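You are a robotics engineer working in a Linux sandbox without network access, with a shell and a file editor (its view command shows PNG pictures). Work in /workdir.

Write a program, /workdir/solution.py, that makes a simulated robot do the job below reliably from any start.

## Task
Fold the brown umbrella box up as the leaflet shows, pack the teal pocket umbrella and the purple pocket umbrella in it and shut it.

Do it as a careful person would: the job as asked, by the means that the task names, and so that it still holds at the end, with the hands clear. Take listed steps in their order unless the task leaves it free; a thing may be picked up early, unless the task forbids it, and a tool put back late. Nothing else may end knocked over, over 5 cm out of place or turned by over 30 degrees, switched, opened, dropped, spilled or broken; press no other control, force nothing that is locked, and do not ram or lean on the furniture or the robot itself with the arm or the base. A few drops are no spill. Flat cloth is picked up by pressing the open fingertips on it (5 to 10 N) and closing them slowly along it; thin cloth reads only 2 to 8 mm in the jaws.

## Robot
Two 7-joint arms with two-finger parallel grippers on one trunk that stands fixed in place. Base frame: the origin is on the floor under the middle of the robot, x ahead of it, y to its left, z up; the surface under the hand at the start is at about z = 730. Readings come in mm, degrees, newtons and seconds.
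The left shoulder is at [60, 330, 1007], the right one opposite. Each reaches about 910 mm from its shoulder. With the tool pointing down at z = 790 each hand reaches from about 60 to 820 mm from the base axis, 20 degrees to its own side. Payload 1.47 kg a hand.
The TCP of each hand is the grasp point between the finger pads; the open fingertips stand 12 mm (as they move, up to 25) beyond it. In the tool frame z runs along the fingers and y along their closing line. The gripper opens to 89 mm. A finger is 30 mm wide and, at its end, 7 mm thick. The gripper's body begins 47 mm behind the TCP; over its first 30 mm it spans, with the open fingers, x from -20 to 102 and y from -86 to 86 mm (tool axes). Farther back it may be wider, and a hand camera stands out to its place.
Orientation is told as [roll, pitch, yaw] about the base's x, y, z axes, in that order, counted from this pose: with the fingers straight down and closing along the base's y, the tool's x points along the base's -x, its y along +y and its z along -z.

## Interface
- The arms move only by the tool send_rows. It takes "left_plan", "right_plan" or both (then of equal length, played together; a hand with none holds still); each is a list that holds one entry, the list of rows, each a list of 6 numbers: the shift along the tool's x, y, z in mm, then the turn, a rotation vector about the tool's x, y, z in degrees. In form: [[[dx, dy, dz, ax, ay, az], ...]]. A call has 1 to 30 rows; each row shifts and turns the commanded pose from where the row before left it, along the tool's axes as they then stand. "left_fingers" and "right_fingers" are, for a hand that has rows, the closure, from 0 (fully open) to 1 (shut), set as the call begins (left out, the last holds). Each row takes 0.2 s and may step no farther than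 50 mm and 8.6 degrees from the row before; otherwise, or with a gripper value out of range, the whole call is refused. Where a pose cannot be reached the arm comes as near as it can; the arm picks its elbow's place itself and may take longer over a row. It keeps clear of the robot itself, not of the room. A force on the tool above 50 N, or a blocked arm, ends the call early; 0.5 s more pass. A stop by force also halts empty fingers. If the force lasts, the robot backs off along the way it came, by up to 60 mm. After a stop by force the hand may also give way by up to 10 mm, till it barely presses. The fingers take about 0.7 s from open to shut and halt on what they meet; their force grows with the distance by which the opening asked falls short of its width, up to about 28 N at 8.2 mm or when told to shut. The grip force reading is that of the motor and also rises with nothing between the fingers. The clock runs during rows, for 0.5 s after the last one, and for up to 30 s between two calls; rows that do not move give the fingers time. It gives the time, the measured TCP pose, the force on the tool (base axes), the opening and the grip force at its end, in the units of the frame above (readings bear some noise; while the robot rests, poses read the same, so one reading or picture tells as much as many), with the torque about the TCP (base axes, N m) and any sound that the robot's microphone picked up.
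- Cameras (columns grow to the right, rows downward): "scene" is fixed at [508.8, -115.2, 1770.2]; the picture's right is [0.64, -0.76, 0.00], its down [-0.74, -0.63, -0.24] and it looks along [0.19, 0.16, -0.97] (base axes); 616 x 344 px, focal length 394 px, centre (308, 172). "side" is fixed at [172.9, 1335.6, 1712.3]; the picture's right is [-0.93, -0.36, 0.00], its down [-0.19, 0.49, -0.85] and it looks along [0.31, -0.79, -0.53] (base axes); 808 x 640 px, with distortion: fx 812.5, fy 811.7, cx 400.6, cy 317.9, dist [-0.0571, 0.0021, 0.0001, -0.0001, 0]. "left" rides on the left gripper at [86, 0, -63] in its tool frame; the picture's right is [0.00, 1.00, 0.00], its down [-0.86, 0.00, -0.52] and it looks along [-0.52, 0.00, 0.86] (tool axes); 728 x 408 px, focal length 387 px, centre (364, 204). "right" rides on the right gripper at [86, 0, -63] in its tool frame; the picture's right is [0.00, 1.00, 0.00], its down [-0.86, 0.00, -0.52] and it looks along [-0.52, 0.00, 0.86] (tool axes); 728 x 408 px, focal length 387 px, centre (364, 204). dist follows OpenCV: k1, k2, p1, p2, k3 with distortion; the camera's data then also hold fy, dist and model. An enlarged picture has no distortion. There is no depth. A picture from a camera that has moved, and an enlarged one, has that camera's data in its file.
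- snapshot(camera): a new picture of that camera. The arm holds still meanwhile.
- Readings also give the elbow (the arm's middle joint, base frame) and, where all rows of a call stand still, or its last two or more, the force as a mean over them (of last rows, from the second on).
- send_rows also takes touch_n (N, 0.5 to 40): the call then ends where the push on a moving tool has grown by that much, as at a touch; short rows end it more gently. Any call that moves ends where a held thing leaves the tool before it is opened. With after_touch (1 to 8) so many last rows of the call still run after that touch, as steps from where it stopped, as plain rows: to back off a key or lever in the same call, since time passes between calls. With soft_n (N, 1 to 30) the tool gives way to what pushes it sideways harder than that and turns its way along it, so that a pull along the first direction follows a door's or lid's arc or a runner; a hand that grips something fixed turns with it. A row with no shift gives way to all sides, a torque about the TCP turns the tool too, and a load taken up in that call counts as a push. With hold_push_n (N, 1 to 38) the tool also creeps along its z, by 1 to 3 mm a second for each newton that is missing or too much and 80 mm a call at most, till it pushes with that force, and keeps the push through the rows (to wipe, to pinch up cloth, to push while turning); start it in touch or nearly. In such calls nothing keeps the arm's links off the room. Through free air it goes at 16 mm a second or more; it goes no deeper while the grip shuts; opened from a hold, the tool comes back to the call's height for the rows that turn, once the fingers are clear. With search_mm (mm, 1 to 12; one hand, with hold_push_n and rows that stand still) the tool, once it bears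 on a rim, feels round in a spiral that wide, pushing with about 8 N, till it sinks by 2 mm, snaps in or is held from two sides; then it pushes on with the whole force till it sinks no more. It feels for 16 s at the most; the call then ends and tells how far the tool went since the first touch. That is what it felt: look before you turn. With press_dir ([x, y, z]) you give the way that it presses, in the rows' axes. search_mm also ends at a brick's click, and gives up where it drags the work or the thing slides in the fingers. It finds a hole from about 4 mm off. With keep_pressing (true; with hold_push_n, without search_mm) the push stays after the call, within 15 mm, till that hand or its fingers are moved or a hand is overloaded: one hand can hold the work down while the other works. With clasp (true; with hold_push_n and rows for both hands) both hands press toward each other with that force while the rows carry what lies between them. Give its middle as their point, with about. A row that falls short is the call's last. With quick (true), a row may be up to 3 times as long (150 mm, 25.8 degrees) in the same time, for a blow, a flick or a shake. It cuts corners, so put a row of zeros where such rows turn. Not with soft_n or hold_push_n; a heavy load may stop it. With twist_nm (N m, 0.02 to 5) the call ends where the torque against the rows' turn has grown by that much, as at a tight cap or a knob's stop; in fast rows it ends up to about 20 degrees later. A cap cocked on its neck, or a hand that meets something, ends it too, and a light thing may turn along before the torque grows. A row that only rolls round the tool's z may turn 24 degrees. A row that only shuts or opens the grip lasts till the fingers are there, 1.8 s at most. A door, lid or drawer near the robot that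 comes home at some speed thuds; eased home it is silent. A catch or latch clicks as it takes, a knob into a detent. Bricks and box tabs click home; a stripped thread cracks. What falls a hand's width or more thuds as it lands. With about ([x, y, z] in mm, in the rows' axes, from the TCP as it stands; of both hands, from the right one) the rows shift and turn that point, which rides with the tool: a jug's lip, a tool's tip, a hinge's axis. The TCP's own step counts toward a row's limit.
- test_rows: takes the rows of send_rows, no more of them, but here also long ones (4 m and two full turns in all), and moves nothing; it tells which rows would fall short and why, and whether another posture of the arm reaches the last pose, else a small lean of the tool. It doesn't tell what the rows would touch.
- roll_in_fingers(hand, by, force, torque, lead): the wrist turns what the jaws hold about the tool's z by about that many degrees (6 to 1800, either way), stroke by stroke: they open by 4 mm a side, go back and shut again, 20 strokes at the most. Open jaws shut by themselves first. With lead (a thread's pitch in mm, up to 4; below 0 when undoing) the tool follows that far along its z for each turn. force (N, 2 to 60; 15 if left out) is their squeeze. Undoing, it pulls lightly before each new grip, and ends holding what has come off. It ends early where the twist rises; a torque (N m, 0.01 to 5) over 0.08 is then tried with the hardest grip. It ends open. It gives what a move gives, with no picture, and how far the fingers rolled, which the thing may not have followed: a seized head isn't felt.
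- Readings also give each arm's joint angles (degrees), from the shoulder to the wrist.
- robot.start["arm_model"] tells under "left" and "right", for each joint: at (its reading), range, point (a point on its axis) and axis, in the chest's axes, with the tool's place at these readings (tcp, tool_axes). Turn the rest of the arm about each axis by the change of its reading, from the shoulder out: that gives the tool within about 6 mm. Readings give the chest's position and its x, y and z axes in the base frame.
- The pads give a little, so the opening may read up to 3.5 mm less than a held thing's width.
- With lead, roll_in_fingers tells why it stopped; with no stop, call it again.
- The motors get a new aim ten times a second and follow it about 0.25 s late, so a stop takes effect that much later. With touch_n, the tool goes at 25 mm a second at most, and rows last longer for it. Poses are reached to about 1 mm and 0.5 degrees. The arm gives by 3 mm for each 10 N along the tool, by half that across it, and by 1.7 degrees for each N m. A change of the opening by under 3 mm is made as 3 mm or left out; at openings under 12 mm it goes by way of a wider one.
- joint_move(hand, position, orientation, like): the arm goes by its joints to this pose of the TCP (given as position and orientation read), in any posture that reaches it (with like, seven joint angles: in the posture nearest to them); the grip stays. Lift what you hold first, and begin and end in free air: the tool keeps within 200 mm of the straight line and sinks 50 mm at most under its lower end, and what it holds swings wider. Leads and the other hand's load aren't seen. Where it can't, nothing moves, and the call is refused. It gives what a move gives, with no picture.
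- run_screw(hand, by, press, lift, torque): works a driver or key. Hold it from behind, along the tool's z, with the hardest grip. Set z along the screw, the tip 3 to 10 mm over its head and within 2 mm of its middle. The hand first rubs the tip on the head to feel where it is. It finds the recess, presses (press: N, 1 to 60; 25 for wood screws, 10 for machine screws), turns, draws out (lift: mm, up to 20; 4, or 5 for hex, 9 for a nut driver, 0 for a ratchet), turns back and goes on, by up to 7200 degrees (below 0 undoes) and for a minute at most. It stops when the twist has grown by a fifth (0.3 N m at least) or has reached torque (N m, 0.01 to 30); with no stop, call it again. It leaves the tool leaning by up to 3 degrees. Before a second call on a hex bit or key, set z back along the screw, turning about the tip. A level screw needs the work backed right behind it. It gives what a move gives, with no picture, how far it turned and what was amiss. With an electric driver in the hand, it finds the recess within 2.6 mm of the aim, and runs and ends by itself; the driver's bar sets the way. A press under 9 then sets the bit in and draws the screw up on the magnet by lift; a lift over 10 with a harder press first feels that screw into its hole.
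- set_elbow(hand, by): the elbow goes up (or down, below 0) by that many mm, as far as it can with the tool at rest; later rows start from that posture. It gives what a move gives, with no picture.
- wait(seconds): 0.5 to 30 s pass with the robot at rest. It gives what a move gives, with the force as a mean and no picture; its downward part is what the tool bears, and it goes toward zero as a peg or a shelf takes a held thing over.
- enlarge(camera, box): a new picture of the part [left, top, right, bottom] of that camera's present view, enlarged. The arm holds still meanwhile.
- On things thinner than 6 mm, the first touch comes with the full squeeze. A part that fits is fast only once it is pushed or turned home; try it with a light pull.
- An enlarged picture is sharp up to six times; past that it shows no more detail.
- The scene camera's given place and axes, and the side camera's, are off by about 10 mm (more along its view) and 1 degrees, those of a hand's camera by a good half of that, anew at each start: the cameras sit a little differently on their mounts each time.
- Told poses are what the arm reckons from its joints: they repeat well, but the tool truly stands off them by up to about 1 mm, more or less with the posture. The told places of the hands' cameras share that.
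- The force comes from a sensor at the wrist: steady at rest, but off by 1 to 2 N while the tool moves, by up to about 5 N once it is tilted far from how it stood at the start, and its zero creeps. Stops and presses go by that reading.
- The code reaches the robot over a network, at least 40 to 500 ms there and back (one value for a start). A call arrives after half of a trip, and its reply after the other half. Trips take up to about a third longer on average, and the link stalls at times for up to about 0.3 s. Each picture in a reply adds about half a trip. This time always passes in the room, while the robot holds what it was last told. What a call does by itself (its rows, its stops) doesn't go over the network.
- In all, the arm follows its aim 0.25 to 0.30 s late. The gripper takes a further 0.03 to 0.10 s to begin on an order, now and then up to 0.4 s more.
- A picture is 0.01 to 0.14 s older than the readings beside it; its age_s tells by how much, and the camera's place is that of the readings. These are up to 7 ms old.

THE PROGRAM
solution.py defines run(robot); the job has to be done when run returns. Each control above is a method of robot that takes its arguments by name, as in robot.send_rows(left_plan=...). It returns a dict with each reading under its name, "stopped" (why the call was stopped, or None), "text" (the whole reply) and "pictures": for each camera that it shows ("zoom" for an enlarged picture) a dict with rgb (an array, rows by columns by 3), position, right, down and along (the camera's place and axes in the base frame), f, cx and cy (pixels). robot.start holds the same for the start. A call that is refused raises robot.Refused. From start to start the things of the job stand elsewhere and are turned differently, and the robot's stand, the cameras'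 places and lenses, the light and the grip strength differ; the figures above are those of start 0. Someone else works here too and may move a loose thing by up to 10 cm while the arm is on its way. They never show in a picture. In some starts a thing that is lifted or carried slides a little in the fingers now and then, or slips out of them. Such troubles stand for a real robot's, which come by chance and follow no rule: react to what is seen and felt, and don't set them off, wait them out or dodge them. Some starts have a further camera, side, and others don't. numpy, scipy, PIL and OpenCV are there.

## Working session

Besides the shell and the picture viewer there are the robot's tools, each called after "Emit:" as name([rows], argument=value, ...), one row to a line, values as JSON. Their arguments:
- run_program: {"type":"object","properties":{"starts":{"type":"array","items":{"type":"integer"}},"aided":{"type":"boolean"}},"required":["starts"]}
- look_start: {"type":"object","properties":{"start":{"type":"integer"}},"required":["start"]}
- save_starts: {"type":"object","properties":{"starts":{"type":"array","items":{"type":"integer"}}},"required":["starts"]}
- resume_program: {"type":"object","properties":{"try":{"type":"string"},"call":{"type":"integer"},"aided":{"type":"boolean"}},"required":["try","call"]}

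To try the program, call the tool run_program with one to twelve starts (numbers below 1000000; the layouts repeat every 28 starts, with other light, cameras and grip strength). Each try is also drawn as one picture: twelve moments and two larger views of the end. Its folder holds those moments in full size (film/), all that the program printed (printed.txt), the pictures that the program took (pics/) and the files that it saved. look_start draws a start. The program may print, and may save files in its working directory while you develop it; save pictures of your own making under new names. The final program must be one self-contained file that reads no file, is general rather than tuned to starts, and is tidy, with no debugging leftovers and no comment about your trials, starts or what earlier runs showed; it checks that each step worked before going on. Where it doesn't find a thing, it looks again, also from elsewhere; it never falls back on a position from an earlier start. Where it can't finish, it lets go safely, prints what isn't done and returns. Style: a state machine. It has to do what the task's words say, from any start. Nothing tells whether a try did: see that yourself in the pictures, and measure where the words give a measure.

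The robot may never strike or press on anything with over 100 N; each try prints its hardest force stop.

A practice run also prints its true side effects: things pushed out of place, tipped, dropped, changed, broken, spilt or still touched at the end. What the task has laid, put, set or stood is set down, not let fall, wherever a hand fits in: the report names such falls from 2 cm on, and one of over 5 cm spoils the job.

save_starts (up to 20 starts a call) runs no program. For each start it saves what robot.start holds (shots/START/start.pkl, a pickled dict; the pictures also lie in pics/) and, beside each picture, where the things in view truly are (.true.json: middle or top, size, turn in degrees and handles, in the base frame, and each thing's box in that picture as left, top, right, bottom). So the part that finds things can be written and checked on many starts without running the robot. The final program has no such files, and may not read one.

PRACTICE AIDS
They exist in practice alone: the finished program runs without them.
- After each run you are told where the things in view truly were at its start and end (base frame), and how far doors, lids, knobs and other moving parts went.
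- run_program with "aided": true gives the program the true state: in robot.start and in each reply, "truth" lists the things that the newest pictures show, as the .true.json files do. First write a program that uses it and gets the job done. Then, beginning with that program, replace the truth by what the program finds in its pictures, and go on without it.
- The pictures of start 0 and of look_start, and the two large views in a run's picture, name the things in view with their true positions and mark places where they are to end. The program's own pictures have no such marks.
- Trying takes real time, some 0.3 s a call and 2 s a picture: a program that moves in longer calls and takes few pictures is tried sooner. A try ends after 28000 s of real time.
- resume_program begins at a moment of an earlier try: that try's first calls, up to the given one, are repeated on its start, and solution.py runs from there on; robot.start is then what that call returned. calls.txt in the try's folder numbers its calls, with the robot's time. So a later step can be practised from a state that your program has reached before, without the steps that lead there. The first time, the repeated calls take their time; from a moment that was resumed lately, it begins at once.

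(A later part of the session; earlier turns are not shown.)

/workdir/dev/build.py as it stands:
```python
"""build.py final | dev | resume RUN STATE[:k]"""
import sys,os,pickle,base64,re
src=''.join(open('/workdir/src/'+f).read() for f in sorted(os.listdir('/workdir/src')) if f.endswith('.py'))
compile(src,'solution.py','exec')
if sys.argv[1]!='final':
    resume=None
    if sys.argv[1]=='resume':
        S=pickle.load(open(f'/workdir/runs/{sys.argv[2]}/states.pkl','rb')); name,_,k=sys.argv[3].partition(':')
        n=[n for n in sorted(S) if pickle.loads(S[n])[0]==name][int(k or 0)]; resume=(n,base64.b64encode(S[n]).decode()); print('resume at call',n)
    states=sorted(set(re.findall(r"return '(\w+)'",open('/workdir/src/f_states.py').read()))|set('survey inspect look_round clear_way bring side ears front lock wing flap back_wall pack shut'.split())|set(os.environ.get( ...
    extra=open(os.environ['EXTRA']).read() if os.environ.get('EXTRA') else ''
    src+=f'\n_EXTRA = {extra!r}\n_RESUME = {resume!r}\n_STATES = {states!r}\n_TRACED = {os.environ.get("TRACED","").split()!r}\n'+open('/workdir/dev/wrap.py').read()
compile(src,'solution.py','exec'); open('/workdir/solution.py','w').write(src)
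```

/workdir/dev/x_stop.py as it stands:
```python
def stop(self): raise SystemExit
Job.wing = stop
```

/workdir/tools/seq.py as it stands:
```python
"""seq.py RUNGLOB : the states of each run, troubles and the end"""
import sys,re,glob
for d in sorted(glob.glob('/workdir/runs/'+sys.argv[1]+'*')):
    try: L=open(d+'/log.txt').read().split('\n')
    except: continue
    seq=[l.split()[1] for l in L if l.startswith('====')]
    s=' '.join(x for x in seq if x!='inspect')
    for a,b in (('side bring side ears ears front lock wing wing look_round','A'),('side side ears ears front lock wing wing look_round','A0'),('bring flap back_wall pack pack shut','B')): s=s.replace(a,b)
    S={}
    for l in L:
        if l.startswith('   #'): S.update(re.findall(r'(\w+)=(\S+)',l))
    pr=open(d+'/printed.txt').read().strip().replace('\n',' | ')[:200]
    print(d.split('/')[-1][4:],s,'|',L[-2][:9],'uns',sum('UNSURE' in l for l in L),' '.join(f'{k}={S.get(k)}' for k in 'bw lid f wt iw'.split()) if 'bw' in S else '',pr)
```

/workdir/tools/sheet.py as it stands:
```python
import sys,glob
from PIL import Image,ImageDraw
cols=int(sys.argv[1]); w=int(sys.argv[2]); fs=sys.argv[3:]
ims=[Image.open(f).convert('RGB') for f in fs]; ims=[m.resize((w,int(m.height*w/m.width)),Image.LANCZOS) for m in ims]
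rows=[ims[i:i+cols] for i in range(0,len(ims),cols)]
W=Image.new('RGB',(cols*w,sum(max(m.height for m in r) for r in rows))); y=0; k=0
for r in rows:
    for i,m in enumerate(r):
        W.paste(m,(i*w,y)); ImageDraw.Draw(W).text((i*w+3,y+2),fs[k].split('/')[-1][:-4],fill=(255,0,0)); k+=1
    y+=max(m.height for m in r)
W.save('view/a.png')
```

Emit:
resume_program(try="041_start2000", call=145, aided=true)

```text
start 2000: the program ran to its end; ended at 385 s after 47 calls; force stops 0; side effects: none; picture: runs/043_start2000/film.png
truly, at the start (base frame, mm): brown umbrella box middle [508.0, -22.0, 731.0], turned -65.0 degrees; teal pocket umbrella middle [520.0, 244.0, 744.0], turned -77.0 degrees; brown umbrella box inside top [510.0, -21.0, 733.0], turned -65.0 degrees; purple pocket umbrella middle [517.0, -294.0, 744.0], turned -90.0 degrees; brown umbrella box left back ear middle [535.0, 127.0, 731.0], turned to 0.0 degrees (shut 90.0, open 0.0); brown umbrella box left side middle [456.0, 90.0, 731.0], turned to 0.0 degrees (shut 90.0, open 0.0); brown umbrella box left lid wing middle [618.0, 154.0, 731.0], turned to 0.0 degrees (shut 90.0, open 0.0); brown umbrella box back wall middle [588.0, 16.0, 731.0], turned to -0.0 degrees (shut 90.0, open 0.0); brown umbrella box left front ear middle [374.0, 51.0, 731.0], turned to -0.0 degrees (shut 90.0, open 0.0); brown umbrella box lid middle [663.0, 51.0, 731.0], turned to -0.0 degrees (shut 90.0, open 0.0); brown umbrella box right front ear middle [479.0, -172.0, 731.0], turned to -0.0 degrees (shut 90.0, open 0.0); brown umbrella box right side middle [561.0, -133.0, 731.0], turned to 0.0 degrees (shut 90.0, open 0.0); brown umbrella box lid flap middle [734.0, 84.0, 731.0],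 turned to 0.0 degrees (shut 90.0, open 0.0); brown umbrella box front wall middle [428.0, -59.0, 731.0], turned to -0.0 degrees (shut 90.0, open 0.0); brown umbrella box right back ear middle [640.0, -96.0, 731.0], turned to 0.0 degrees (shut 90.0, open 0.0); brown umbrella box wall top middle [406.0, -70.0, 731.0], turned to -0.0 degrees (shut 90.0, open 0.0)
truly, at the end (base frame, mm): brown umbrella box middle [419.0, 10.0, 731.0], turned -89.0 degrees; teal pocket umbrella middle [520.0, 244.0, 744.0], turned -77.0 degrees; brown umbrella box inside top [421.0, 10.0, 733.0], turned -89.0 degrees; purple pocket umbrella middle [517.0, -294.0, 744.0], turned -90.0 degrees; brown umbrella box left side middle [418.0, 112.0, 753.0], turned to 89.1 degrees (shut 90.0, open 0.0); brown umbrella box right side middle [420.0, -91.0, 753.0], turned to 89.5 degrees (shut 90.0, open 0.0); brown umbrella box left back ear middle [482.0, 89.0, 753.0], turned to 88.8 degrees (shut 90.0, open 0.0); brown umbrella box right back ear middle [484.0, -66.0, 753.0], turned to 88.3 degrees (shut 90.0, open 0.0); brown umbrella box left front ear middle [355.0, 84.0, 753.0], turned to 89.5 degrees (shut 90.0, open 0.0); brown umbrella box right front ear middle [357.0, -65.0, 753.0], turned to 89.5 degrees (shut 90.0, open 0.0); brown umbrella box wall top middle [356.0, 10.0, 775.0], turned to 87.9 degrees (shut 90.0, open 0.0); brown umbrella box inner wall middle [359.0, 10.0, 754.0], turned to 91.2 degrees (shut 90.0, open 0.0); brown umbrella box front wall middle [352.0, 10.0, 753.0], turned to 89.3 degrees (shut 90.0, open 0.0); brown umbrella box back wall middle [507.0, 12.0, 731.0], turned to 0.0 degrees (shut 90.0, open 0.0); brown umbrella box left lid wing middle [591.0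, 126.0, 732.0], turned to 0.0 degrees (shut 90.0, open 0.0); brown umbrella box right lid wing middle [595.0, -100.0, 732.0], turned to 0.1 degrees (shut 90.0, open 0.0)
truly, parts that move: brown umbrella box left back ear turns from 90 (shut) to 0 (open) degrees: 0 at the start, 0 to 89 on the way, 88.8 at the end; brown umbrella box left side turns from 90 (shut) to 0 (open) degrees: 0 at the start, 0 to 90.3 on the way, 89.1 at the end; brown umbrella box left lid wing turns from 90 (shut) to 0 (open) degrees: 0 at the start, 0 to 0 on the way, 0 at the end; brown umbrella box back wall turns from 90 (shut) to 0 (open) degrees: -0 at the start, -0 to 0.2 on the way, 0 at the end; brown umbrella box left front ear turns from 90 (shut) to 0 (open) degrees: -0 at the start, -0 to 93.7 on the way, 89.5 at the end; brown umbrella box lid turns from 90 (shut) to 0 (open) degrees: -0 at the start, -0.1 to -0 on the way, 0 at the end; brown umbrella box right front ear turns from 90 (shut) to 0 (open) degrees: -0 at the start, -0 to 90.8 on the way, 89.5 at the end; brown umbrella box right side turns from 90 (shut) to 0 (open) degrees: 0 at the start, 0 to 90 on the way, 89.5 at the end
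```

```bash
cd /workdir; sed -n '/^roll_front/,/==== lock/p' runs/043_start2000/log.txt | cut -c1-200; grep -n "==== front" runs/041_start2000/log.txt; EXTRA=dev/x_stop.py python3 dev/build.py resume 041_start2000 front:3
```

```text
roll_front(left 0)
   #153 t296 L -178.9,25.3,34.5 F0.7,-0.5,0.1 g0 box=413,0,731/1/0
   #154 t299 L -176.7,25.7,-24.4 F0.7,-0.5,0.1 g0 box=414,0,731/1/0
   #155 t306 L -134.6,26.9,50.2 F-4.0,1.7,1.8 g0 fw=37 iw=11 rfe=84 rs=89 wt=13 box=419,1,731/0/0
   #156 t310 L -78.0,25.3,73.8 F-1.3,-1.2,0.9 g0 fw=82 iw=7 lfe=88 ls=79 rfe=89 wt=8
   #157 t317 L -29.8,24.8,33.7 F1.6,-1.6,5.5 g0 fw=90 iw=40 lfe=94 ls=89 rfe=90 wt=86 box=421,2,731/-1/0
   #158 t321 L -35.8,24.0,18.2 F7.7,-0.8,10.0 g0 iw=58 lfe=90 ls=90 rs=90 wt=98 box=419,3,731/0/0
   #159 t327 L -37.6,23.8,16.6 F6.6,-0.9,8.5 g0 R 27.6,-100.2,1.0 F-0.2,1.5,20.1 g3 fw=88 iw=60 wt=97 box=418,3,731/1/0
   #160 t330 L -25.1,26.0,79.9 F0.9,-0.6,0.0 g0 fw=51 iw=33 lfe=82 ls=84 rfe=86 rs=89 wt=57 box=417,3,731/1/0
let_go(right)
   #161 t331 R 27.2,-103.5,-2.3 F1.7,-1.0,15.2 g35 ls=83 rfe=81 rs=82 box=417,5,731/1/0
   #162 t332 R 22.8,-103.7,86.0 F-0.2,0.0,0.0 g33 
==== inspect call 162 t332 cpu1 J 24,5,16,138,12,31,120 | 30,6,0,133,0,41,30
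find_box()
   #163 t336 L 30.6,136.7,176.7 F0.4,-0.4,0.0 g89 R 30.2,-134.3,177.6 F-0.3,0.0,-0.2 g89 
   #164 pic left 
   #165 pic right 
   fit 416.8,4.3,730.2,0.5 err -0.2,-0.7/-0.5 sure sd 0.3,0.2,0.1 ag 0.99,0.97 fw=53(+2) wt=60(+3) iw=34(+1) ls=87(+4) lfe=77(-5) lbe=90(+1) rs=86(+4) rfe=74(-7) rbe=88(-0)
==== lock call 165 t336 cpu1 left
199:==== front call 125 t250 cpu8 left
236:==== front call 145 t281 cpu10 left
265:==== front call 164 t333 cpu11 left
294:==== front call 183 t387 cpu12 left
349:==== front call 217 t462 cpu13 left
393:==== front call 245 t536 cpu15 left
resume at call 183
```

Emit:
resume_program(try="041_start2000", call=183, aided=true)

```text
start 2000: the program ran to its end; ended at 771 s after 197 calls; force stops 0; side effects: none; picture: runs/044_start2000/film.png
truly, at the start (base frame, mm): brown umbrella box middle [508.0, -22.0, 731.0], turned -65.0 degrees; teal pocket umbrella middle [520.0, 244.0, 744.0], turned -77.0 degrees; brown umbrella box inside top [510.0, -21.0, 733.0], turned -65.0 degrees; purple pocket umbrella middle [517.0, -294.0, 744.0], turned -90.0 degrees; brown umbrella box left back ear middle [535.0, 127.0, 731.0], turned to 0.0 degrees (shut 90.0, open 0.0); brown umbrella box left side middle [456.0, 90.0, 731.0], turned to 0.0 degrees (shut 90.0, open 0.0); brown umbrella box left lid wing middle [618.0, 154.0, 731.0], turned to 0.0 degrees (shut 90.0, open 0.0); brown umbrella box back wall middle [588.0, 16.0, 731.0], turned to -0.0 degrees (shut 90.0, open 0.0); brown umbrella box left front ear middle [374.0, 51.0, 731.0], turned to -0.0 degrees (shut 90.0, open 0.0); brown umbrella box lid middle [663.0, 51.0, 731.0], turned to -0.0 degrees (shut 90.0, open 0.0); brown umbrella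 box right front ear middle [479.0, -172.0, 731.0], turned to -0.0 degrees (shut 90.0, open 0.0); brown umbrella box right side middle [561.0, -133.0, 731.0], turned to 0.0 degrees (shut 90.0, open 0.0); brown umbrella box lid flap middle [734.0, 84.0, 731.0], turned to 0.0 degrees (shut 90.0, open 0.0); brown umbrella box front wall middle [428.0, -59.0, 731.0], turned to -0.0 degrees (shut 90.0, open 0.0); brown umbrella box right back ear middle [640.0, -96.0, 731.0], turned to 0.0 degrees (shut 90.0, open 0.0); brown umbrella box wall top middle [406.0, -70.0, 731.0], turned to -0.0 degrees (shut 90.0, open 0.0)
truly, at the end (base frame, mm): brown umbrella box middle [427.0, 24.0, 731.0], turned -90.0 degrees; teal pocket umbrella middle [520.0, 248.0, 744.0], turned -90.0 degrees; brown umbrella box inside top [429.0, 24.0, 733.0], turned -90.0 degrees; purple pocket umbrella middle [517.0, -294.0, 744.0], turned -90.0 degrees; brown umbrella box left back ear middle [491.0, 112.0, 761.0], turned to 88.6 degrees (shut 90.0, open 0.0); brown umbrella box left side middle [427.0, 134.0, 751.0], turned to 67.2 degrees (shut 90.0, open 0.0); brown umbrella box right side middle [427.0, -80.0, 753.0], turned to 82.9 degrees (shut 90.0, open 0.0); brown umbrella box right back ear middle [491.0, -56.0, 756.0], turned to 88.0 degrees (shut 90.0, open 0.0); brown umbrella box left front ear middle [358.0, 109.0, 762.0], turned to 77.8 degrees (shut 90.0, open 0.0); brown umbrella box right front ear middle [357.0, -54.0, 756.0], turned to 75.9 degrees (shut 90.0, open 0.0); brown umbrella box back wall middle [515.0, 24.0, 732.0], turned to -0.0 degrees (shut 90.0, open 0.0); brown umbrella box left lid wing middle [601.0, 138.0, 732.0], turned to 0.1 degrees (shut 90.0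, open 0.0); brown umbrella box inner wall middle [329.0, 24.0, 767.0], turned to 31.8 degrees (shut 90.0, open 0.0); brown umbrella box right lid wing middle [601.0, -88.0, 732.0], turned to 0.1 degrees (shut 90.0, open 0.0); brown umbrella box front wall middle [339.0, 24.0, 737.0], turned to 13.6 degrees (shut 90.0, open 0.0); brown umbrella box wall top middle [318.0, 24.0, 745.0], turned to 75.5 degrees (shut 90.0, open 0.0)
truly, parts that move: brown umbrella box left back ear turns from 90 (shut) to 0 (open) degrees: 0 at the start, 0 to 89 on the way, 88.6 at the end; brown umbrella box left side turns from 90 (shut) to 0 (open) degrees: 0 at the start, 0 to 90 on the way, 67.2 at the end; brown umbrella box left lid wing turns from 90 (shut) to 0 (open) degrees: 0 at the start, 0 to 0.1 on the way, 0.1 at the end; brown umbrella box back wall turns from 90 (shut) to 0 (open) degrees: -0 at the start, -0 to 0.2 on the way, -0 at the end; brown umbrella box left front ear turns from 90 (shut) to 0 (open) degrees: -0 at the start, -0 to 103.1 on the way, 77.8 at the end; brown umbrella box lid turns from 90 (shut) to 0 (open) degrees: -0 at the start, -0.2 to -0 on the way, 0 at the end; brown umbrella box right front ear turns from 90 (shut) to 0 (open) degrees: -0 at the start, -0 to 109.2 on the way, 75.9 at the end; brown umbrella box right side turns from 90 (shut) to 0 (open) degrees: 0 at the start, 0 to 90.3 on the way, 82.9 at the end
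Gave up at the step "lock". Not done: folding the box, packing the teal umbrella, packing the purple umbrella, shutting the box.
```

```bash
cd /workdir; sed -n '/^roll_front/,/==== lock/p' runs/044_start2000/log.txt | cut -c1-200; python3 tools/seq.py 044_; cat dev/x_disturb.py
```

```text
roll_front(left 10)
   #191 t400 L -179.2,25.0,35.1 F0.5,-0.4,0.4 g0 box=422,13,731/0/0
   #192 t403 L -175.0,24.9,-8.2 F0.5,-0.4,0.4 g0 
   #193 t409 L -127.3,24.4,55.1 F0.6,-0.6,0.1 g0 rs=89
   #194 t414 L -78.0,25.2,73.4 F0.6,-0.5,0.1 g0 box=422,14,731/0/0
   #195 t421 L -33.9,25.1,29.9 F0.7,-0.6,0.3 g0 fw=44 lfe=79
   #196 t424 L -45.2,24.8,10.5 F1.1,-0.2,2.1 g0 fw=32 iw=36 lfe=78 rfe=84 wt=64
   #197 t430 L -45.1,24.7,10.4 F1.1,-0.4,1.7 g0 R 29.7,-102.0,1.0 F-3.2,-1.3,19.9 g3 box=423,14,731/0/0
   #198 t433 L -25.6,25.3,79.4 F0.5,-0.4,-0.2 g0 fw=42 iw=32 rfe=85 wt=57
let_go(right)
   #199 t434 R 29.8,-103.0,-2.6 F-0.1,-0.7,13.2 g35 rfe=78 rs=83 box=423,17,731/0/0
   #200 t436 R 26.6,-104.3,87.9 F-0.1,0.2,-0.2 g33 
==== inspect call 200 t436 cpu1 J 24,4,14,139,13,32,118 | 29,8,2,130,-0,42,32
find_box()
   #201 t439 L 29.9,135.8,176.8 F0.4,-0.5,0.3 g89 R 30.3,-134.2,177.1 F-0.1,0.2,-0.1 g89 
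   #202 pic left 
   #203 pic right 
   fit 422.9,16.2,730.2,-0.1 err -0.1,-0.8/-0.1 sure sd 0.3,0.2,0.1 ag 1.00,0.96 fw=44(+2) wt=60(+3) iw=27(-5) ls=86(+4) lfe=76(-1) lbe=90(+1) rs=87(+4) rfe=76(-2) rbe=88(-0)
==== clear_way call 203 t439 cpu1 left
find_umbrella(teal)
   #204 t444 L 138.2,227.7,187.2 F0.4,-0.5,0.2 g89 R 30.2,-134.6,177.2 F0.1,0.0,-0.1 g89 
   #205 pic left 
   -> [520.4 243.9 730.2  12.8] err 0.4,-0.2/-0.2
grasp(teal)
find_umbrella(teal)
   #206 t445 L 138.3,227.7,187.3 F0.4,-0.4,0.3 g89 R 30.2,-134.6,177.2 F0.0,0.0,0.0 g89 
   #207 pic left 
   -> [520.4 243.7 730.2  12.9] err 0.3,-0.4/-0.1
   #208 t448 L 97.2,227.7,59.3 F0.4,-0.3,0.1 g70 
   #209 t450 L 96.2,227.7,13.9 F0.5,-0.3,0.3 g70 
   #210 t452 L 96.1,227.8,9.3 F0.4,-0.3,0.5 g46 
carry(520,249,755,0,0,180 22)
   #211 t454 L 96.6,232.6,20.8 F0.5,-0.5,-1.5 g46 R 30.2,-134.6,177.2 F0.1,0.2,0.0 g89 teal=520,249,756/0/0
set_down(520,249,755,0,0,180)
   #212 t455 L 96.4,232.4,9.2 F0.2,-0.1,2.4 g46 STOP touch teal=520,248,744/0/0
   #213 t457 L 96.5,232.3,10.0 F0.4,-0.4,0.2 g51 
   #214 t458 L 96.6,232.8,55.0 F0.4,-0.4,0.1 g51 
   #215 t460 L 96.6,232.9,184.9 F0.4,-0.5,0.2 g51 
==== inspect call 215 t460 cpu1 J 6,1,4,120,-0,58,10 | 29,-1,-1,127,-0,54,119
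find_box()
   #216 t463 L 29.2,134.8,177.1 F0.5,-0.4,0.1 g89 R 30.3,-134.7,177.2 F-0.1,-0.1,-0.1 g89 
   #217 pic left 
   #218 pic right 
   fit 422.7,16.3,730.2,-0.1 err -0.3,-0.7/-0.1 sure sd 0.3,0.2,0.1 ag 1.00,0.93 fw=43(+2) wt=64(+8) iw=23(-9) ls=87(+5) lfe=77(-1) lbe=89(-0) rs=86(+3) rfe=77(-2) rbe=88(-0)
==== lock call 218 t463 cpu2 left
start2000 front clear_way lock lock bring lock lock lock lock | END t769 uns 5  Gave up at the step "lock". Not done: folding the box, packing the teal umbrella, packing the purple umbrella, shutting the box.
globals().update(P=P)
_rng=np.random.default_rng(int(abs(sum(P.start['left_position'])*1000+P.start['pictures']['left']['rgb'].sum())))
_kinds=['side','bring','ears','front','lock','wing','flap','back_wall','pack','shut','umb','umb','slip','slip','slip']
globals().update(_rng=_rng,_PLAN={k:int(_rng.integers(2)) if k in ('side','bring','ears','wing','pack','umb','slip') else 0 for k in _rng.choice(_kinds,4,replace=False)})
_log('PLAN',_PLAN)
def _due(k):
    if k in _PLAN:
        _PLAN[k]-=1
        if _PLAN[k]<0: del _PLAN[k]; return True
def _off():
    o=np.r_[heading(_rng.uniform(0,360))*_rng.uniform(25,100),0,_rng.uniform(-15,15)]; _log('INJECT',P.state,o); return o
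globals().update(_due=_due,_off=_off)
def _st(name):
    f=getattr(Job,name)
    def g(self):
        if _due(name): P.state=name; self.box=self.box+_off()
        return f(self)
    setattr(Job,name,g)
for _k in _kinds[:10]: _st(_k)
def _fu(f):
    def g(self,c):
        p=f(self,c)
        if 'grasp' in P.stack and _due('umb'): p=p+_off(); self.umbrellas[c]=p
        return p
    return g
Job.find_umbrella=_fu(Job.find_umbrella)
def _ca(f):
    def g(self,end,height=None):
        if P.state=='pack' and 'get_clear' not in P.stack and _due('slip'):
            hand=self.load[0]; a=self.arms.aim[hand]; k=_rng.uniform(0,1); _log('INJECT slip',k)
            f(self,a+k*(end-a),height); self.arms.grip(hand,56); self.arms.wait(1); self.arms.grip(hand,0); self.still_holding()
        return f(self,end,height)
    return g
Job.carry=_ca(Job.carry)
```

```bash
cd /workdir; head -12 runs/044_start2000/log.txt | cut -c1-200; sed -n '/==== lock call 218/,$p' runs/044_start2000/log.txt | grep -v "pic \|^find_box\|^let_go" | cut -c1-190 | head -75
```

```text
==== front call 183 t0 cpu1 left
hold_side(right)
   #184 t388 R 25.3,-102.9,60.7 F0.1,0.2,0.1 g34 fw=43 iw=32 lbe=89 lfe=78 ls=82 rbe=88 rfe=79 rs=83 wt=57 box=420,10,731/0/0 teal=520,244,744/13/0 purple=517,-294,744/0/0
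   #185 t391 R 24.9,-103.3,10.5 F0.0,-0.2,0.1 g34 
   #186 t392 R 25.4,-101.4,10.4 F0.0,-0.3,0.1 g14 box=420,11,731/0/0
   #187 t394 R 26.0,-101.0,1.3 F0.0,-0.3,0.6 g14 STOP touch 
   #188 t396 R 25.1,-101.4,1.5 F-0.0,-0.0,0.2 g3 rfe=86 rs=90 box=419,11,732/0/0
   #189 t397 R 27.3,-100.0,1.2 F-5.3,-3.6,17.2 g3 box=421,13,731/0/0
check_box(left)
   #190 pic left 
   fit 421.6,12.6,730.2,0.2 err 0.6,-0.4/0.2 sure sd 0.3,0.3,0.1 ag 0.94 fw=4(-39) wt=12(-44) iw=7(-25) ls=87(+5) lfe=77(-1) lbe=90(+1) rs=92(+3) rfe=75(-11) rbe=90(+1)
roll_front(left 10)
==== lock call 218 t463 cpu2 left
hold_side(right)
   #219 t468 R 25.4,-103.0,59.4 F0.0,0.0,-0.1 g34 
   #220 t471 R 24.9,-102.9,9.8 F0.0,0.0,0.1 g34 
   #221 t472 R 24.9,-100.6,9.7 F0.0,-0.4,0.4 g14 box=423,18,731/0/0
   #222 t474 R 24.8,-100.3,1.2 F-0.2,-0.3,0.7 g14 STOP touch box=423,19,731/0/0
   #223 t475 R 25.2,-101.4,1.6 F-0.0,-0.1,0.2 g3 rfe=86 rs=90 box=422,18,732/0/0
   #224 t477 R 26.5,-100.2,1.3 F-5.2,-3.6,17.0 g3 box=424,19,731/0/0
check_box(left)
   fit 424.0,18.2,730.2,0.3 err -0.0,-0.8/0.3 sure sd 0.3,0.3,0.1 ag 1.00 fw=41(-0) wt=63(+7) iw=26(-7) ls=88(+6) lfe=77(-1) lbe=89(-0) rs=93(+3) rfe=82(-4) rbe=90(+1)
lock_front(left)
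   #226 t480 L -93.8,28.1,80.2 F0.3,-0.4,0.1 g50/0N 
   #227 t485 L -65.8,27.8,37.3 F-1.7,0.5,4.9 g50/2N fw=34 iw=37 rfe=85 wt=78
   #228 t486 L -62.8,27.9,37.9 F-6.8,2.2,12.6 g41/5N fw=40 iw=35 lfe=94 ls=88 rfe=90 wt=87 box=425,19,731/0/0
   #229 t488 L -60.7,27.9,37.3 F-14.8,7.0,22.9 g35/10N fw=41 iw=26 lfe=95 ls=89 rfe=91 wt=95 box=430,18,731/0/0
   #230 t489 L -56.9,28.0,16.1 F-3.3,0.5,5.5 g32/2N fw=10 iw=46 lfe=97 ls=86 rfe=97 wt=118 box=434,18,731/-1/0
   #231 t491 L -57.6,27.9,10.0 F-1.6,0.6,4.5 g31/1N fw=2 iw=48 lfe=95 rfe=95 wt=122
   #232 t492 L -55.2,27.7,12.4 F4.2,-0.6,2.9 g0/22N fw=3 iw=51 lfe=96 ls=84 rfe=96 box=431,20,731/0/0
   #233 t495 L -62.7,28.0,11.7 F1.5,-1.2,2.0 g0/23N STOP left fw=7 iw=52 lfe=97 ls=82 rfe=97 rs=89 wt=123 box=429,20,731/1/0
   #234 t497 L -64.1,27.6,11.4 F1.6,1.4,4.0 g0/22N fw=6 wt=124
   #235 t498 L -63.2,26.9,11.3 F1.3,-0.6,3.5 g40/0N fw=0 iw=49 lfe=94 ls=81 rfe=94 wt=120
   #236 t499 L -62.5,39.4,62.7 F0.5,-0.7,0.1 g40/0N fw=18 iw=32 lfe=78 rfe=79 wt=71
   #237 t501 L -62.6,39.8,61.6 F0.4,-0.6,0.1 g0/23N 
   #238 t504 L -62.2,40.1,34.5 F0.5,-0.6,0.2 g0/23N lfe=77 rfe=80
   #239 t505 L -62.7,70.4,89.3 F0.2,-0.1,0.2 g0/23N rfe=79
   #240 t506 R 29.3,-101.4,-2.3 F2.9,-1.9,14.4 g35 rfe=76 rs=83 box=429,24,731/0/0
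   #241 t508 R 24.7,-102.3,85.5 F-0.1,0.0,-0.2 g33 box=428,23,731/0/0
==== inspect call 241 t508 cpu2 J 18,-5,20,144,3,40,127 | 28,9,4,129,-1,42,33
   #242 t512 L 29.8,134.9,175.1 F0.5,-0.5,0.1 g89 R 29.9,-134.7,177.2 F-0.1,0.1,-0.2 g89 
   fit 427.3,22.8,730.2,0.1 err -0.7,-0.2/0.1 UNSURE sd 0.3,0.2,0.1 ag 0.77,0.69 lbe=88(-1) rbe=88(-0)
   fit 427.2,22.9,730.2,0.1 err -0.8,-0.1/0.1 sure sd 0.3,0.2,0.1 ag 0.98,0.86 fw=18(+0) wt=79(+8) iw=88(+56) ls=84(+3) lfe=84(+7) lbe=89(-0) rs=87(+4) rfe=89(+13) rbe=88(-0)
==== lock call 244 t512 cpu3 left
hold_side(right)
   #245 t516 R 25.0,-103.2,60.0 F-0.5,-0.2,0.0 g34 
   #246 t519 R 24.7,-102.5,9.9 F-0.1,-0.1,0.0 g34 
   #247 t520 R 25.0,-101.1,9.2 F-0.2,-0.1,0.1 g14 
   #248 t522 R 25.5,-101.1,1.1 F-0.2,-0.3,0.7 g14 STOP touch box=428,24,731/0/0
   #249 t524 R 25.6,-100.8,1.8 F-0.0,0.2,0.4 g3 fw=14 rs=89 box=428,25,732/0/0
   #250 t525 R 25.8,-100.6,1.1 F-5.3,-3.6,17.8 g3 fw=13 box=428,25,731/0/0
check_box(left)
   fit 428.2,25.1,730.2,0.1 err 0.2,0.1/0.1 sure sd 0.3,0.3,0.1 ag 0.89 fw=15(+2) wt=69(-2) iw=81(+49) ls=85(+4) lfe=84(+7) lbe=89(-0) rs=93(+3) rfe=89(+13) rbe=89(+1)
lock_front(left)
   #252 t528 L -95.1,27.8,79.9 F0.5,-0.3,0.2 g50/0N 
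   #253 t532 L -66.7,27.8,35.9 F-0.0,-0.9,1.3 g50/0N fw=11 iw=35 rs=90 wt=85 box=429,26,731/0/0
   #254 t534 L -62.2,27.9,35.0 F-2.2,0.0,4.1 g41/2N fw=18 iw=36 lfe=87 rfe=84 wt=93
   #255 t535 L -58.2,27.7,32.5 F-3.3,0.3,4.4 g31/2N fw=23 iw=38 lfe=100 rfe=108 wt=102 box=431,26,731/0/0
   #256 t537 L -55.9,27.3,16.5 F0.0,0.4,3.6 g31/0N fw=9 iw=46 lfe=97 rfe=97 wt=119
   #257 t538 L -56.9,27.5,10.8 F1.2,-0.3,3.5 g31/0N fw=4 iw=48 lfe=96 rfe=96 wt=123
   #258 t540 L -58.4,27.5,11.6 F1.2,-0.3,3.7 g0/22N fw=7 iw=49 lfe=97 rfe=99 wt=125
   #259 t542 L -63.1,27.3,12.4 F1.1,-0.6,1.5 g0/23N STOP left iw=50 ls=80 wt=124 box=430,26,731/0/0
   #260 t544 L -64.5,27.3,11.3 F1.5,-0.6,3.8 g0/22N fw=6 iw=51 rfe=98 wt=125
   #261 t546 L -62.8,27.6,10.4 F1.2,-0.7,2.7 g40/0N fw=1 iw=50 lfe=90 ls=74 rfe=95 wt=124
   #262 t547 L -62.2,40.3,61.7 F0.4,-0.6,0.1 g40/0N fw=15 iw=32 lfe=78 ls=67 rfe=79 wt=73
   #263 t549 L -62.4,40.2,61.4 F0.5,-0.5,0.2 g0/22N 
   #264 t551 L -61.9,40.0,33.5 F0.6,-0.3,0.2 g0/23N 
   #265 t553 L -61.9,70.1,89.2 F0.6,-0.5,0.2 g0/23N box=431,26,731/0/0
   #266 t554 R 27.1,-102.4,-2.6 F-0.5,-1.1,14.9 g35 fw=16 rfe=76 rs=83 box=431,29,731/0/0
   #267 t556 R 24.4,-102.6,87.9 F0.1,0.1,-0.1 g33 box=430,29,731/0/0
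==== inspect call 267 t556 cpu3 J 18,-4,20,144,2,40,126 | 27,10,6,128,-1,43,34
   #268 t559 L 30.8,135.4,175.3 F0.6,-0.2,0.1 g89 R 30.0,-135.8,176.6 F0.0,0.1,-0.1 g89 
   fit 430.1,28.5,730.2,-0.1 err 0.1,-0.5/-0.1 UNSURE sd 0.3,0.2,0.1 ag 0.74,0.60 lbe=88(-1) rbe=88(-1)
   fit 430.0,28.6,730.2,-0.1 err -0.0,-0.4/-0.1 sure sd 0.3,0.2,0.1 ag 0.97,0.85 fw=16(+1) wt=73(-0) iw=88(+56) ls=75(+8) lfe=75(-2) lbe=88(-0) rs=87(+4) rfe=89(+13) rbe=88(-1)
==== bring call 270 t559 cpu4 left
slide(left 180 413,0,730,0 50)
   #271 t564 L 0.7,102.2,58.8 F0.9,-0.4,0.0 g40 
   #272 t567 L -0.1,103.2,15.1 F0.6,-0.5,0.2 g40 
   #273 t569 L 0.0,102.9,14.6 F0.7,-0.6,0.5 g3 fw=15 ls=89 box=430,30,732/0/0
   #274 t573 L -16.2,74.1,14.9 F0.9,-0.5,0.5 g3 fw=14 box=414,1,732/0/0
   #275 t574 L 0.1,103.0,15.0 F0.8,-0.3,0.3 g33 fw=15 ls=84
   #276 t576 L 0.1,102.8,94.6 F0.6,-0.5,-0.2 g33 
==== inspect call 276 t576 cpu4 J 17,1,15,137,-0,42,33 | 28,0,1,125,-0,55,119
   #277 t579 L 30.6,134.6,176.8 F0.7,-0.3,0.2 g89 R 30.3,-134.6,176.5 F-0.2,0.2,-0.2 g89 
   fit 413.7,0.8,730.2,0.0 err -0.3,-0.2/0.0 sure sd 0.3,0.2,0.1 ag 0.99,0.97 fw=14(-1) wt=74(+1) iw=89(+57) ls=82(-2) lfe=80(+2) lbe=90(+1) rs=86(+4) rfe=88(+12) rbe=88(-0)
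==== lock call 279 t579 cpu4 left
hold_side(right)
```

```bash
cd /workdir; grep -h -A6 "==== inspect" runs/03[2-9]_*/log.txt runs/041*/log.txt | grep "fit.* sure.*fw=.*wt=[3-9][0-9]" | sed 's/.*\(fw=[0-9]*([+-][0-9]*)\).*\(wt=[0-9]*\).*/\1/' | sort | uniq -c; sed -n '/INJECT slip/,$p' runs/041_start2005/log.txt | grep -v "pic \|^find_box\|^let_go" | cut -c1-170 | head -50
```

```text
      1 fw=50(-0)
      1 fw=52(+1)
      7 fw=52(+2)
     25 fw=53(+2)
     11 fw=53(+3)
     11 fw=54(+3)
      1 fw=55(+4)
    112 fw=90(+1)
INJECT slip 0.6994063315474707
carry(501,-64,763,0,0,-187)
   #336 t653 L 214.6,-0.5,206.4 F0.6,-0.5,0.0 g89 R -55.0,-30.3,75.1 F-0.1,-0.1,-1.4 g46 purple=501,-65,809/-7/0
   #337 t655 R -55.0,-30.3,77.2 F-0.2,0.0,-0.1 g56 box=471,-10,731/91/0 purple=499,-50,776/-23/48
   #338 t657 
   #339 t658 R -55.0,-30.3,74.4 F-0.2,-0.0,0.2 g0 purple=499,-49,775/-23/42
get_clear()
   #340 t659 R -54.9,-30.3,104.5 F0.0,0.2,0.2 g0 
   #341 t661 L 214.4,0.1,236.5 F0.4,-0.4,0.0 g89 
==== look_round call 341 t661 cpu17 purple
find_umbrella(teal)
   #342 t662 L 302.0,-1.4,207.6 F0.4,0.1,0.0 g89 R 40.5,-39.5,188.3 F-0.1,0.0,-0.1 g89 
   -> [468.9  30.8 730.1   0.8] err -1.1,-0.2/-0.2
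find_umbrella(purple)
   #344 t664 L 215.1,0.0,207.6 F0.5,-0.4,0.2 g89 R -144.9,-144.0,187.8 F0.0,0.0,0.2 g89 
   #346 t667 L 215.5,0.1,207.6 F0.6,-0.4,0.3 g89 R -145.2,-161.3,313.7 F-0.5,-0.1,0.2 g89 
   #349 t669 L 215.5,0.2,207.6 F0.4,-0.5,0.2 g89 R -47.0,-71.2,312.8 F-0.4,-0.1,0.4 g89 
   #351 t671 L 222.5,-0.6,207.5 F0.4,-0.3,0.1 g89 R -39.1,-51.2,187.5 F0.0,0.2,0.5 g89 
   -> [477.  -46.3 730.1 349. ] err -22.1,-1.6/12.0
   #353 t674 L 215.7,-0.3,207.4 F0.6,-0.5,-0.1 g89 R -100.1,0.3,177.3 F-0.2,-0.1,0.4 g89 
   fit 470.5,-9.9,730.1,90.5 err 0.1,0.5/-0.5 sure sd 0.4,0.2,0.2 ag 1.00,1.00 bw=44(-1) lid=6(+0) f=71(+5) lbe=91(+4) lwg=84(-0) rbe=93(+7) rwg=85(+2)
==== inspect call 355 t674 cpu18 J 46,-8,-28,128,-4,60,111 | 26,2,2,122,-0,55,118
   #356 t676 L 216.2,0.0,207.4 F0.5,-0.4,-0.1 g89 R -99.6,0.5,177.1 F-0.1,-0.3,0.4 g89 
   fit 470.2,-9.9,730.1,90.4 err 0.1,0.8/-0.6 sure sd 0.4,0.2,0.2 ag 1.00,1.00 bw=44(-0) lid=6(+0) f=69(+3) lbe=91(+4) lwg=84(-1) rbe=93(+7) rwg=86(+2)
==== pack call 358 t676 cpu18 purple
grasp(purple)
find_umbrella(purple)
   #359 t681 L 224.4,-0.0,207.3 F0.3,-0.4,0.0 g89 R -36.8,-47.4,187.7 F-0.2,0.1,0.2 g89 
   -> [477.5 -47.8 730.1 350.6] err -21.4,-2.4/13.6
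   #361 t683 R -38.2,-6.7,55.5 F0.4,-0.2,0.0 g53 
   #362 t684 R -37.8,-7.4,46.3 F-0.4,0.0,0.8 g53 STOP touch 
TROUBLE in grasp the fingers did not get down beside the purple umbrella
get_clear()
   #363 t686 R -37.6,-6.9,97.1 F-0.3,-0.1,0.5 g53 
   #364 t687 L 224.7,0.3,237.7 F0.4,-0.3,0.0 g89 
==== look_round call 364 t687 cpu18 purple
find_umbrella(teal)
   #365 t688 L 300.0,-0.8,206.9 F0.3,-0.5,0.0 g89 R 40.3,-40.3,187.5 F-0.2,0.0,0.2 g89 
   -> [468.7  31.1 730.1   0.8] err -1.3,0.1/-0.2
find_umbrella(purple)
   #367 t691 L 222.1,0.1,206.5 F0.5,-0.4,0.1 g89 R -38.8,-48.5,188.0 F-0.0,-0.1,0.1 g89 
   -> [478.1 -46.1 730.1 348.4] err -21.1,-1.4/11.4
   #369 t694 L 215.7,0.5,206.3 F0.4,-0.4,0.0 g89 R -100.4,-0.5,177.2 F-0.0,-0.2,0.3 g89 
   fit 470.1,-9.9,730.1,90.4 err 0.1,0.9/-0.6 sure sd 0.4,0.2,0.2 ag 1.00,1.00 bw=44(-0) lid=6(+0) f=67(+1) lbe=91(+5) lwg=84(-1) rbe=93(+7) rwg=86(+2)
==== inspect call 371 t694 cpu18 J 43,-8,-25,128,-4,59,110 | 25,2,3,122,0,55,118
   #372 t696 L 215.7,0.3,206.4 F0.4,-0.5,0.0 g89 R -100.0,-0.4,177.0 F-0.1,0.0,0.3 g89 
   fit 470.1,-10.0,730.1,90.5 err 0.0,0.9/-0.5 sure sd 0.4,0.2,0.2 ag 1.00,1.00 bw=44(-1) lid=6(+1) f=65(+0) lbe=91(+5) lwg=84(-1) rbe=93(+7) rwg=86(+3)
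==== pack call 374 t696 cpu19 purple
grasp(purple)
find_umbrella(purple)
```

```bash
cd /workdir; sed -n '/INJECT slip/,$p' runs/041_start2002/log.txt | grep -v "pic \|^find_box\|^let_go" | cut -c1-170 | head -36; ls runs/041_start2005/*.png | tail -12;  ls runs/041_start2002/*.png | tail -5
```

```text
INJECT slip 0.2571481094414081
carry(493,-209,763,0,0,-175)
   #323 t657 L 214.9,-0.0,207.0 F-0.4,-0.5,0.0 g89 R -108.8,-71.8,75.7 F-0.1,-0.4,-1.5 g46 purple=492,-210,809/5/0
   #324 t658 R -108.8,-72.3,77.5 F-0.1,-0.3,-0.1 g56 purple=491,-210,744/4/0
   #325 t660 
   #326 t662 R -108.8,-72.2,74.8 F-0.1,-0.2,0.3 g0 
get_clear()
   #327 t664 R -108.2,-72.4,105.3 F-0.2,-0.3,0.2 g0 
   #328 t665 L 214.7,0.3,237.4 F-0.4,-0.5,-0.1 g89 
==== look_round call 328 t665 cpu16 purple
find_umbrella(teal)
   #329 t667 L 301.1,-0.7,206.9 F-0.3,-0.5,-0.2 g89 R 40.1,-34.8,187.2 F-0.2,-0.2,0.1 g89 
   -> [413.7 -60.  730.3   0.7] err -0.3,1.0/-0.3
find_umbrella(purple)
   #331 t670 L 215.2,-1.0,206.8 F-0.3,-0.3,-0.3 g89 R -141.9,-138.3,187.3 F-0.3,-0.2,0.2 g89 
   -> [ 493.7 -208.8  730.3    3.6] err 2.7,1.0/-0.4
   #333 t673 L 215.3,-1.0,206.9 F-0.3,-0.4,-0.1 g89 R -100.4,-0.1,176.5 F-0.0,-0.3,0.2 g89 
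   fit 420.4,-100.9,730.3,90.5 err 0.1,-0.4/-0.5 sure sd 0.3,0.2,0.2 ag 1.00,1.00 bw=43(-2) lid=7(+2) f=67(+2) lbe=91(+5) lwg=88(+3) rbe=94(+8) rwg=86(+3)
==== inspect call 335 t673 cpu16 J 28,-8,3,129,0,59,121 | 6,-14,13,139,4,54,106
   #336 t676 L 215.1,-1.2,206.9 F-0.2,-0.4,0.0 g89 R -100.6,-0.2,176.5 F-0.1,-0.2,0.2 g89 
   fit 420.3,-100.9,730.3,90.5 err 0.1,-0.3/-0.5 sure sd 0.3,0.2,0.2 ag 1.00,1.00 bw=43(-2) lid=7(+2) f=65(+1) lbe=91(+5) lwg=88(+3) rbe=94(+8) rwg=86(+3)
==== pack call 338 t676 cpu17 purple
grasp(purple)
find_umbrella(purple)
   #339 t680 L 215.2,-1.2,206.9 F-0.1,-0.4,-0.1 g89 R -109.8,-113.2,187.3 F-0.2,-0.2,0.1 g89 
   -> [ 492.9 -209.2  730.3    3.4] err 1.9,0.7/-0.6
   #341 t682 R -109.7,-71.1,59.0 F-0.1,-0.2,-0.2 g70 
   #342 t684 R -110.1,-71.8,38.9 F-0.8,0.3,1.4 g70 STOP touch box=421,-100,731/91/0 teal=415,-61,747/1/0
TROUBLE in grasp the fingers did not get down beside the purple umbrella
get_clear()
   #343 t686 R -108.9,-71.4,100.4 F-0.1,-0.1,0.3 g70 
   #344 t687 L 215.7,-0.8,237.3 F-0.3,-0.4,-0.1 g89 
==== look_round call 344 t687 cpu17 purple
find_umbrella(teal)
   #345 t690 L 300.4,-0.1,206.4 F-0.3,-0.5,0.1 g89 R 40.2,-34.8,187.7 F-0.1,-0.3,0.1 g89 
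   -> [414.3 -59.5 730.3   0.9] err -0.7,1.6/-0.1
runs/041_start2005/p402_left.png
runs/041_start2005/p403_right.png
runs/041_start2005/p405_left.png
runs/041_start2005/p406_right.png
runs/041_start2005/p408_right.png
runs/041_start2005/p414_right.png
runs/041_start2005/p416_right.png
runs/041_start2005/p418_left.png
runs/041_start2005/p419_right.png
runs/041_start2005/p421_left.png
runs/041_start2005/p422_right.png
runs/041_start2005/p423_scene.png
runs/041_start2002/p414_left.png
runs/041_start2002/p415_right.png
runs/041_start2002/p417_left.png
runs/041_start2002/p418_right.png
runs/041_start2002/p419_scene.png
```

```bash
cd /workdir; python3 tools/sheet.py 2 728 runs/041_start2005/p416_right.png runs/041_start2005/p422_right.png runs/041_start2002/p340_right.png runs/041_start2002/p418_right.png
```

```text
(no output)
```

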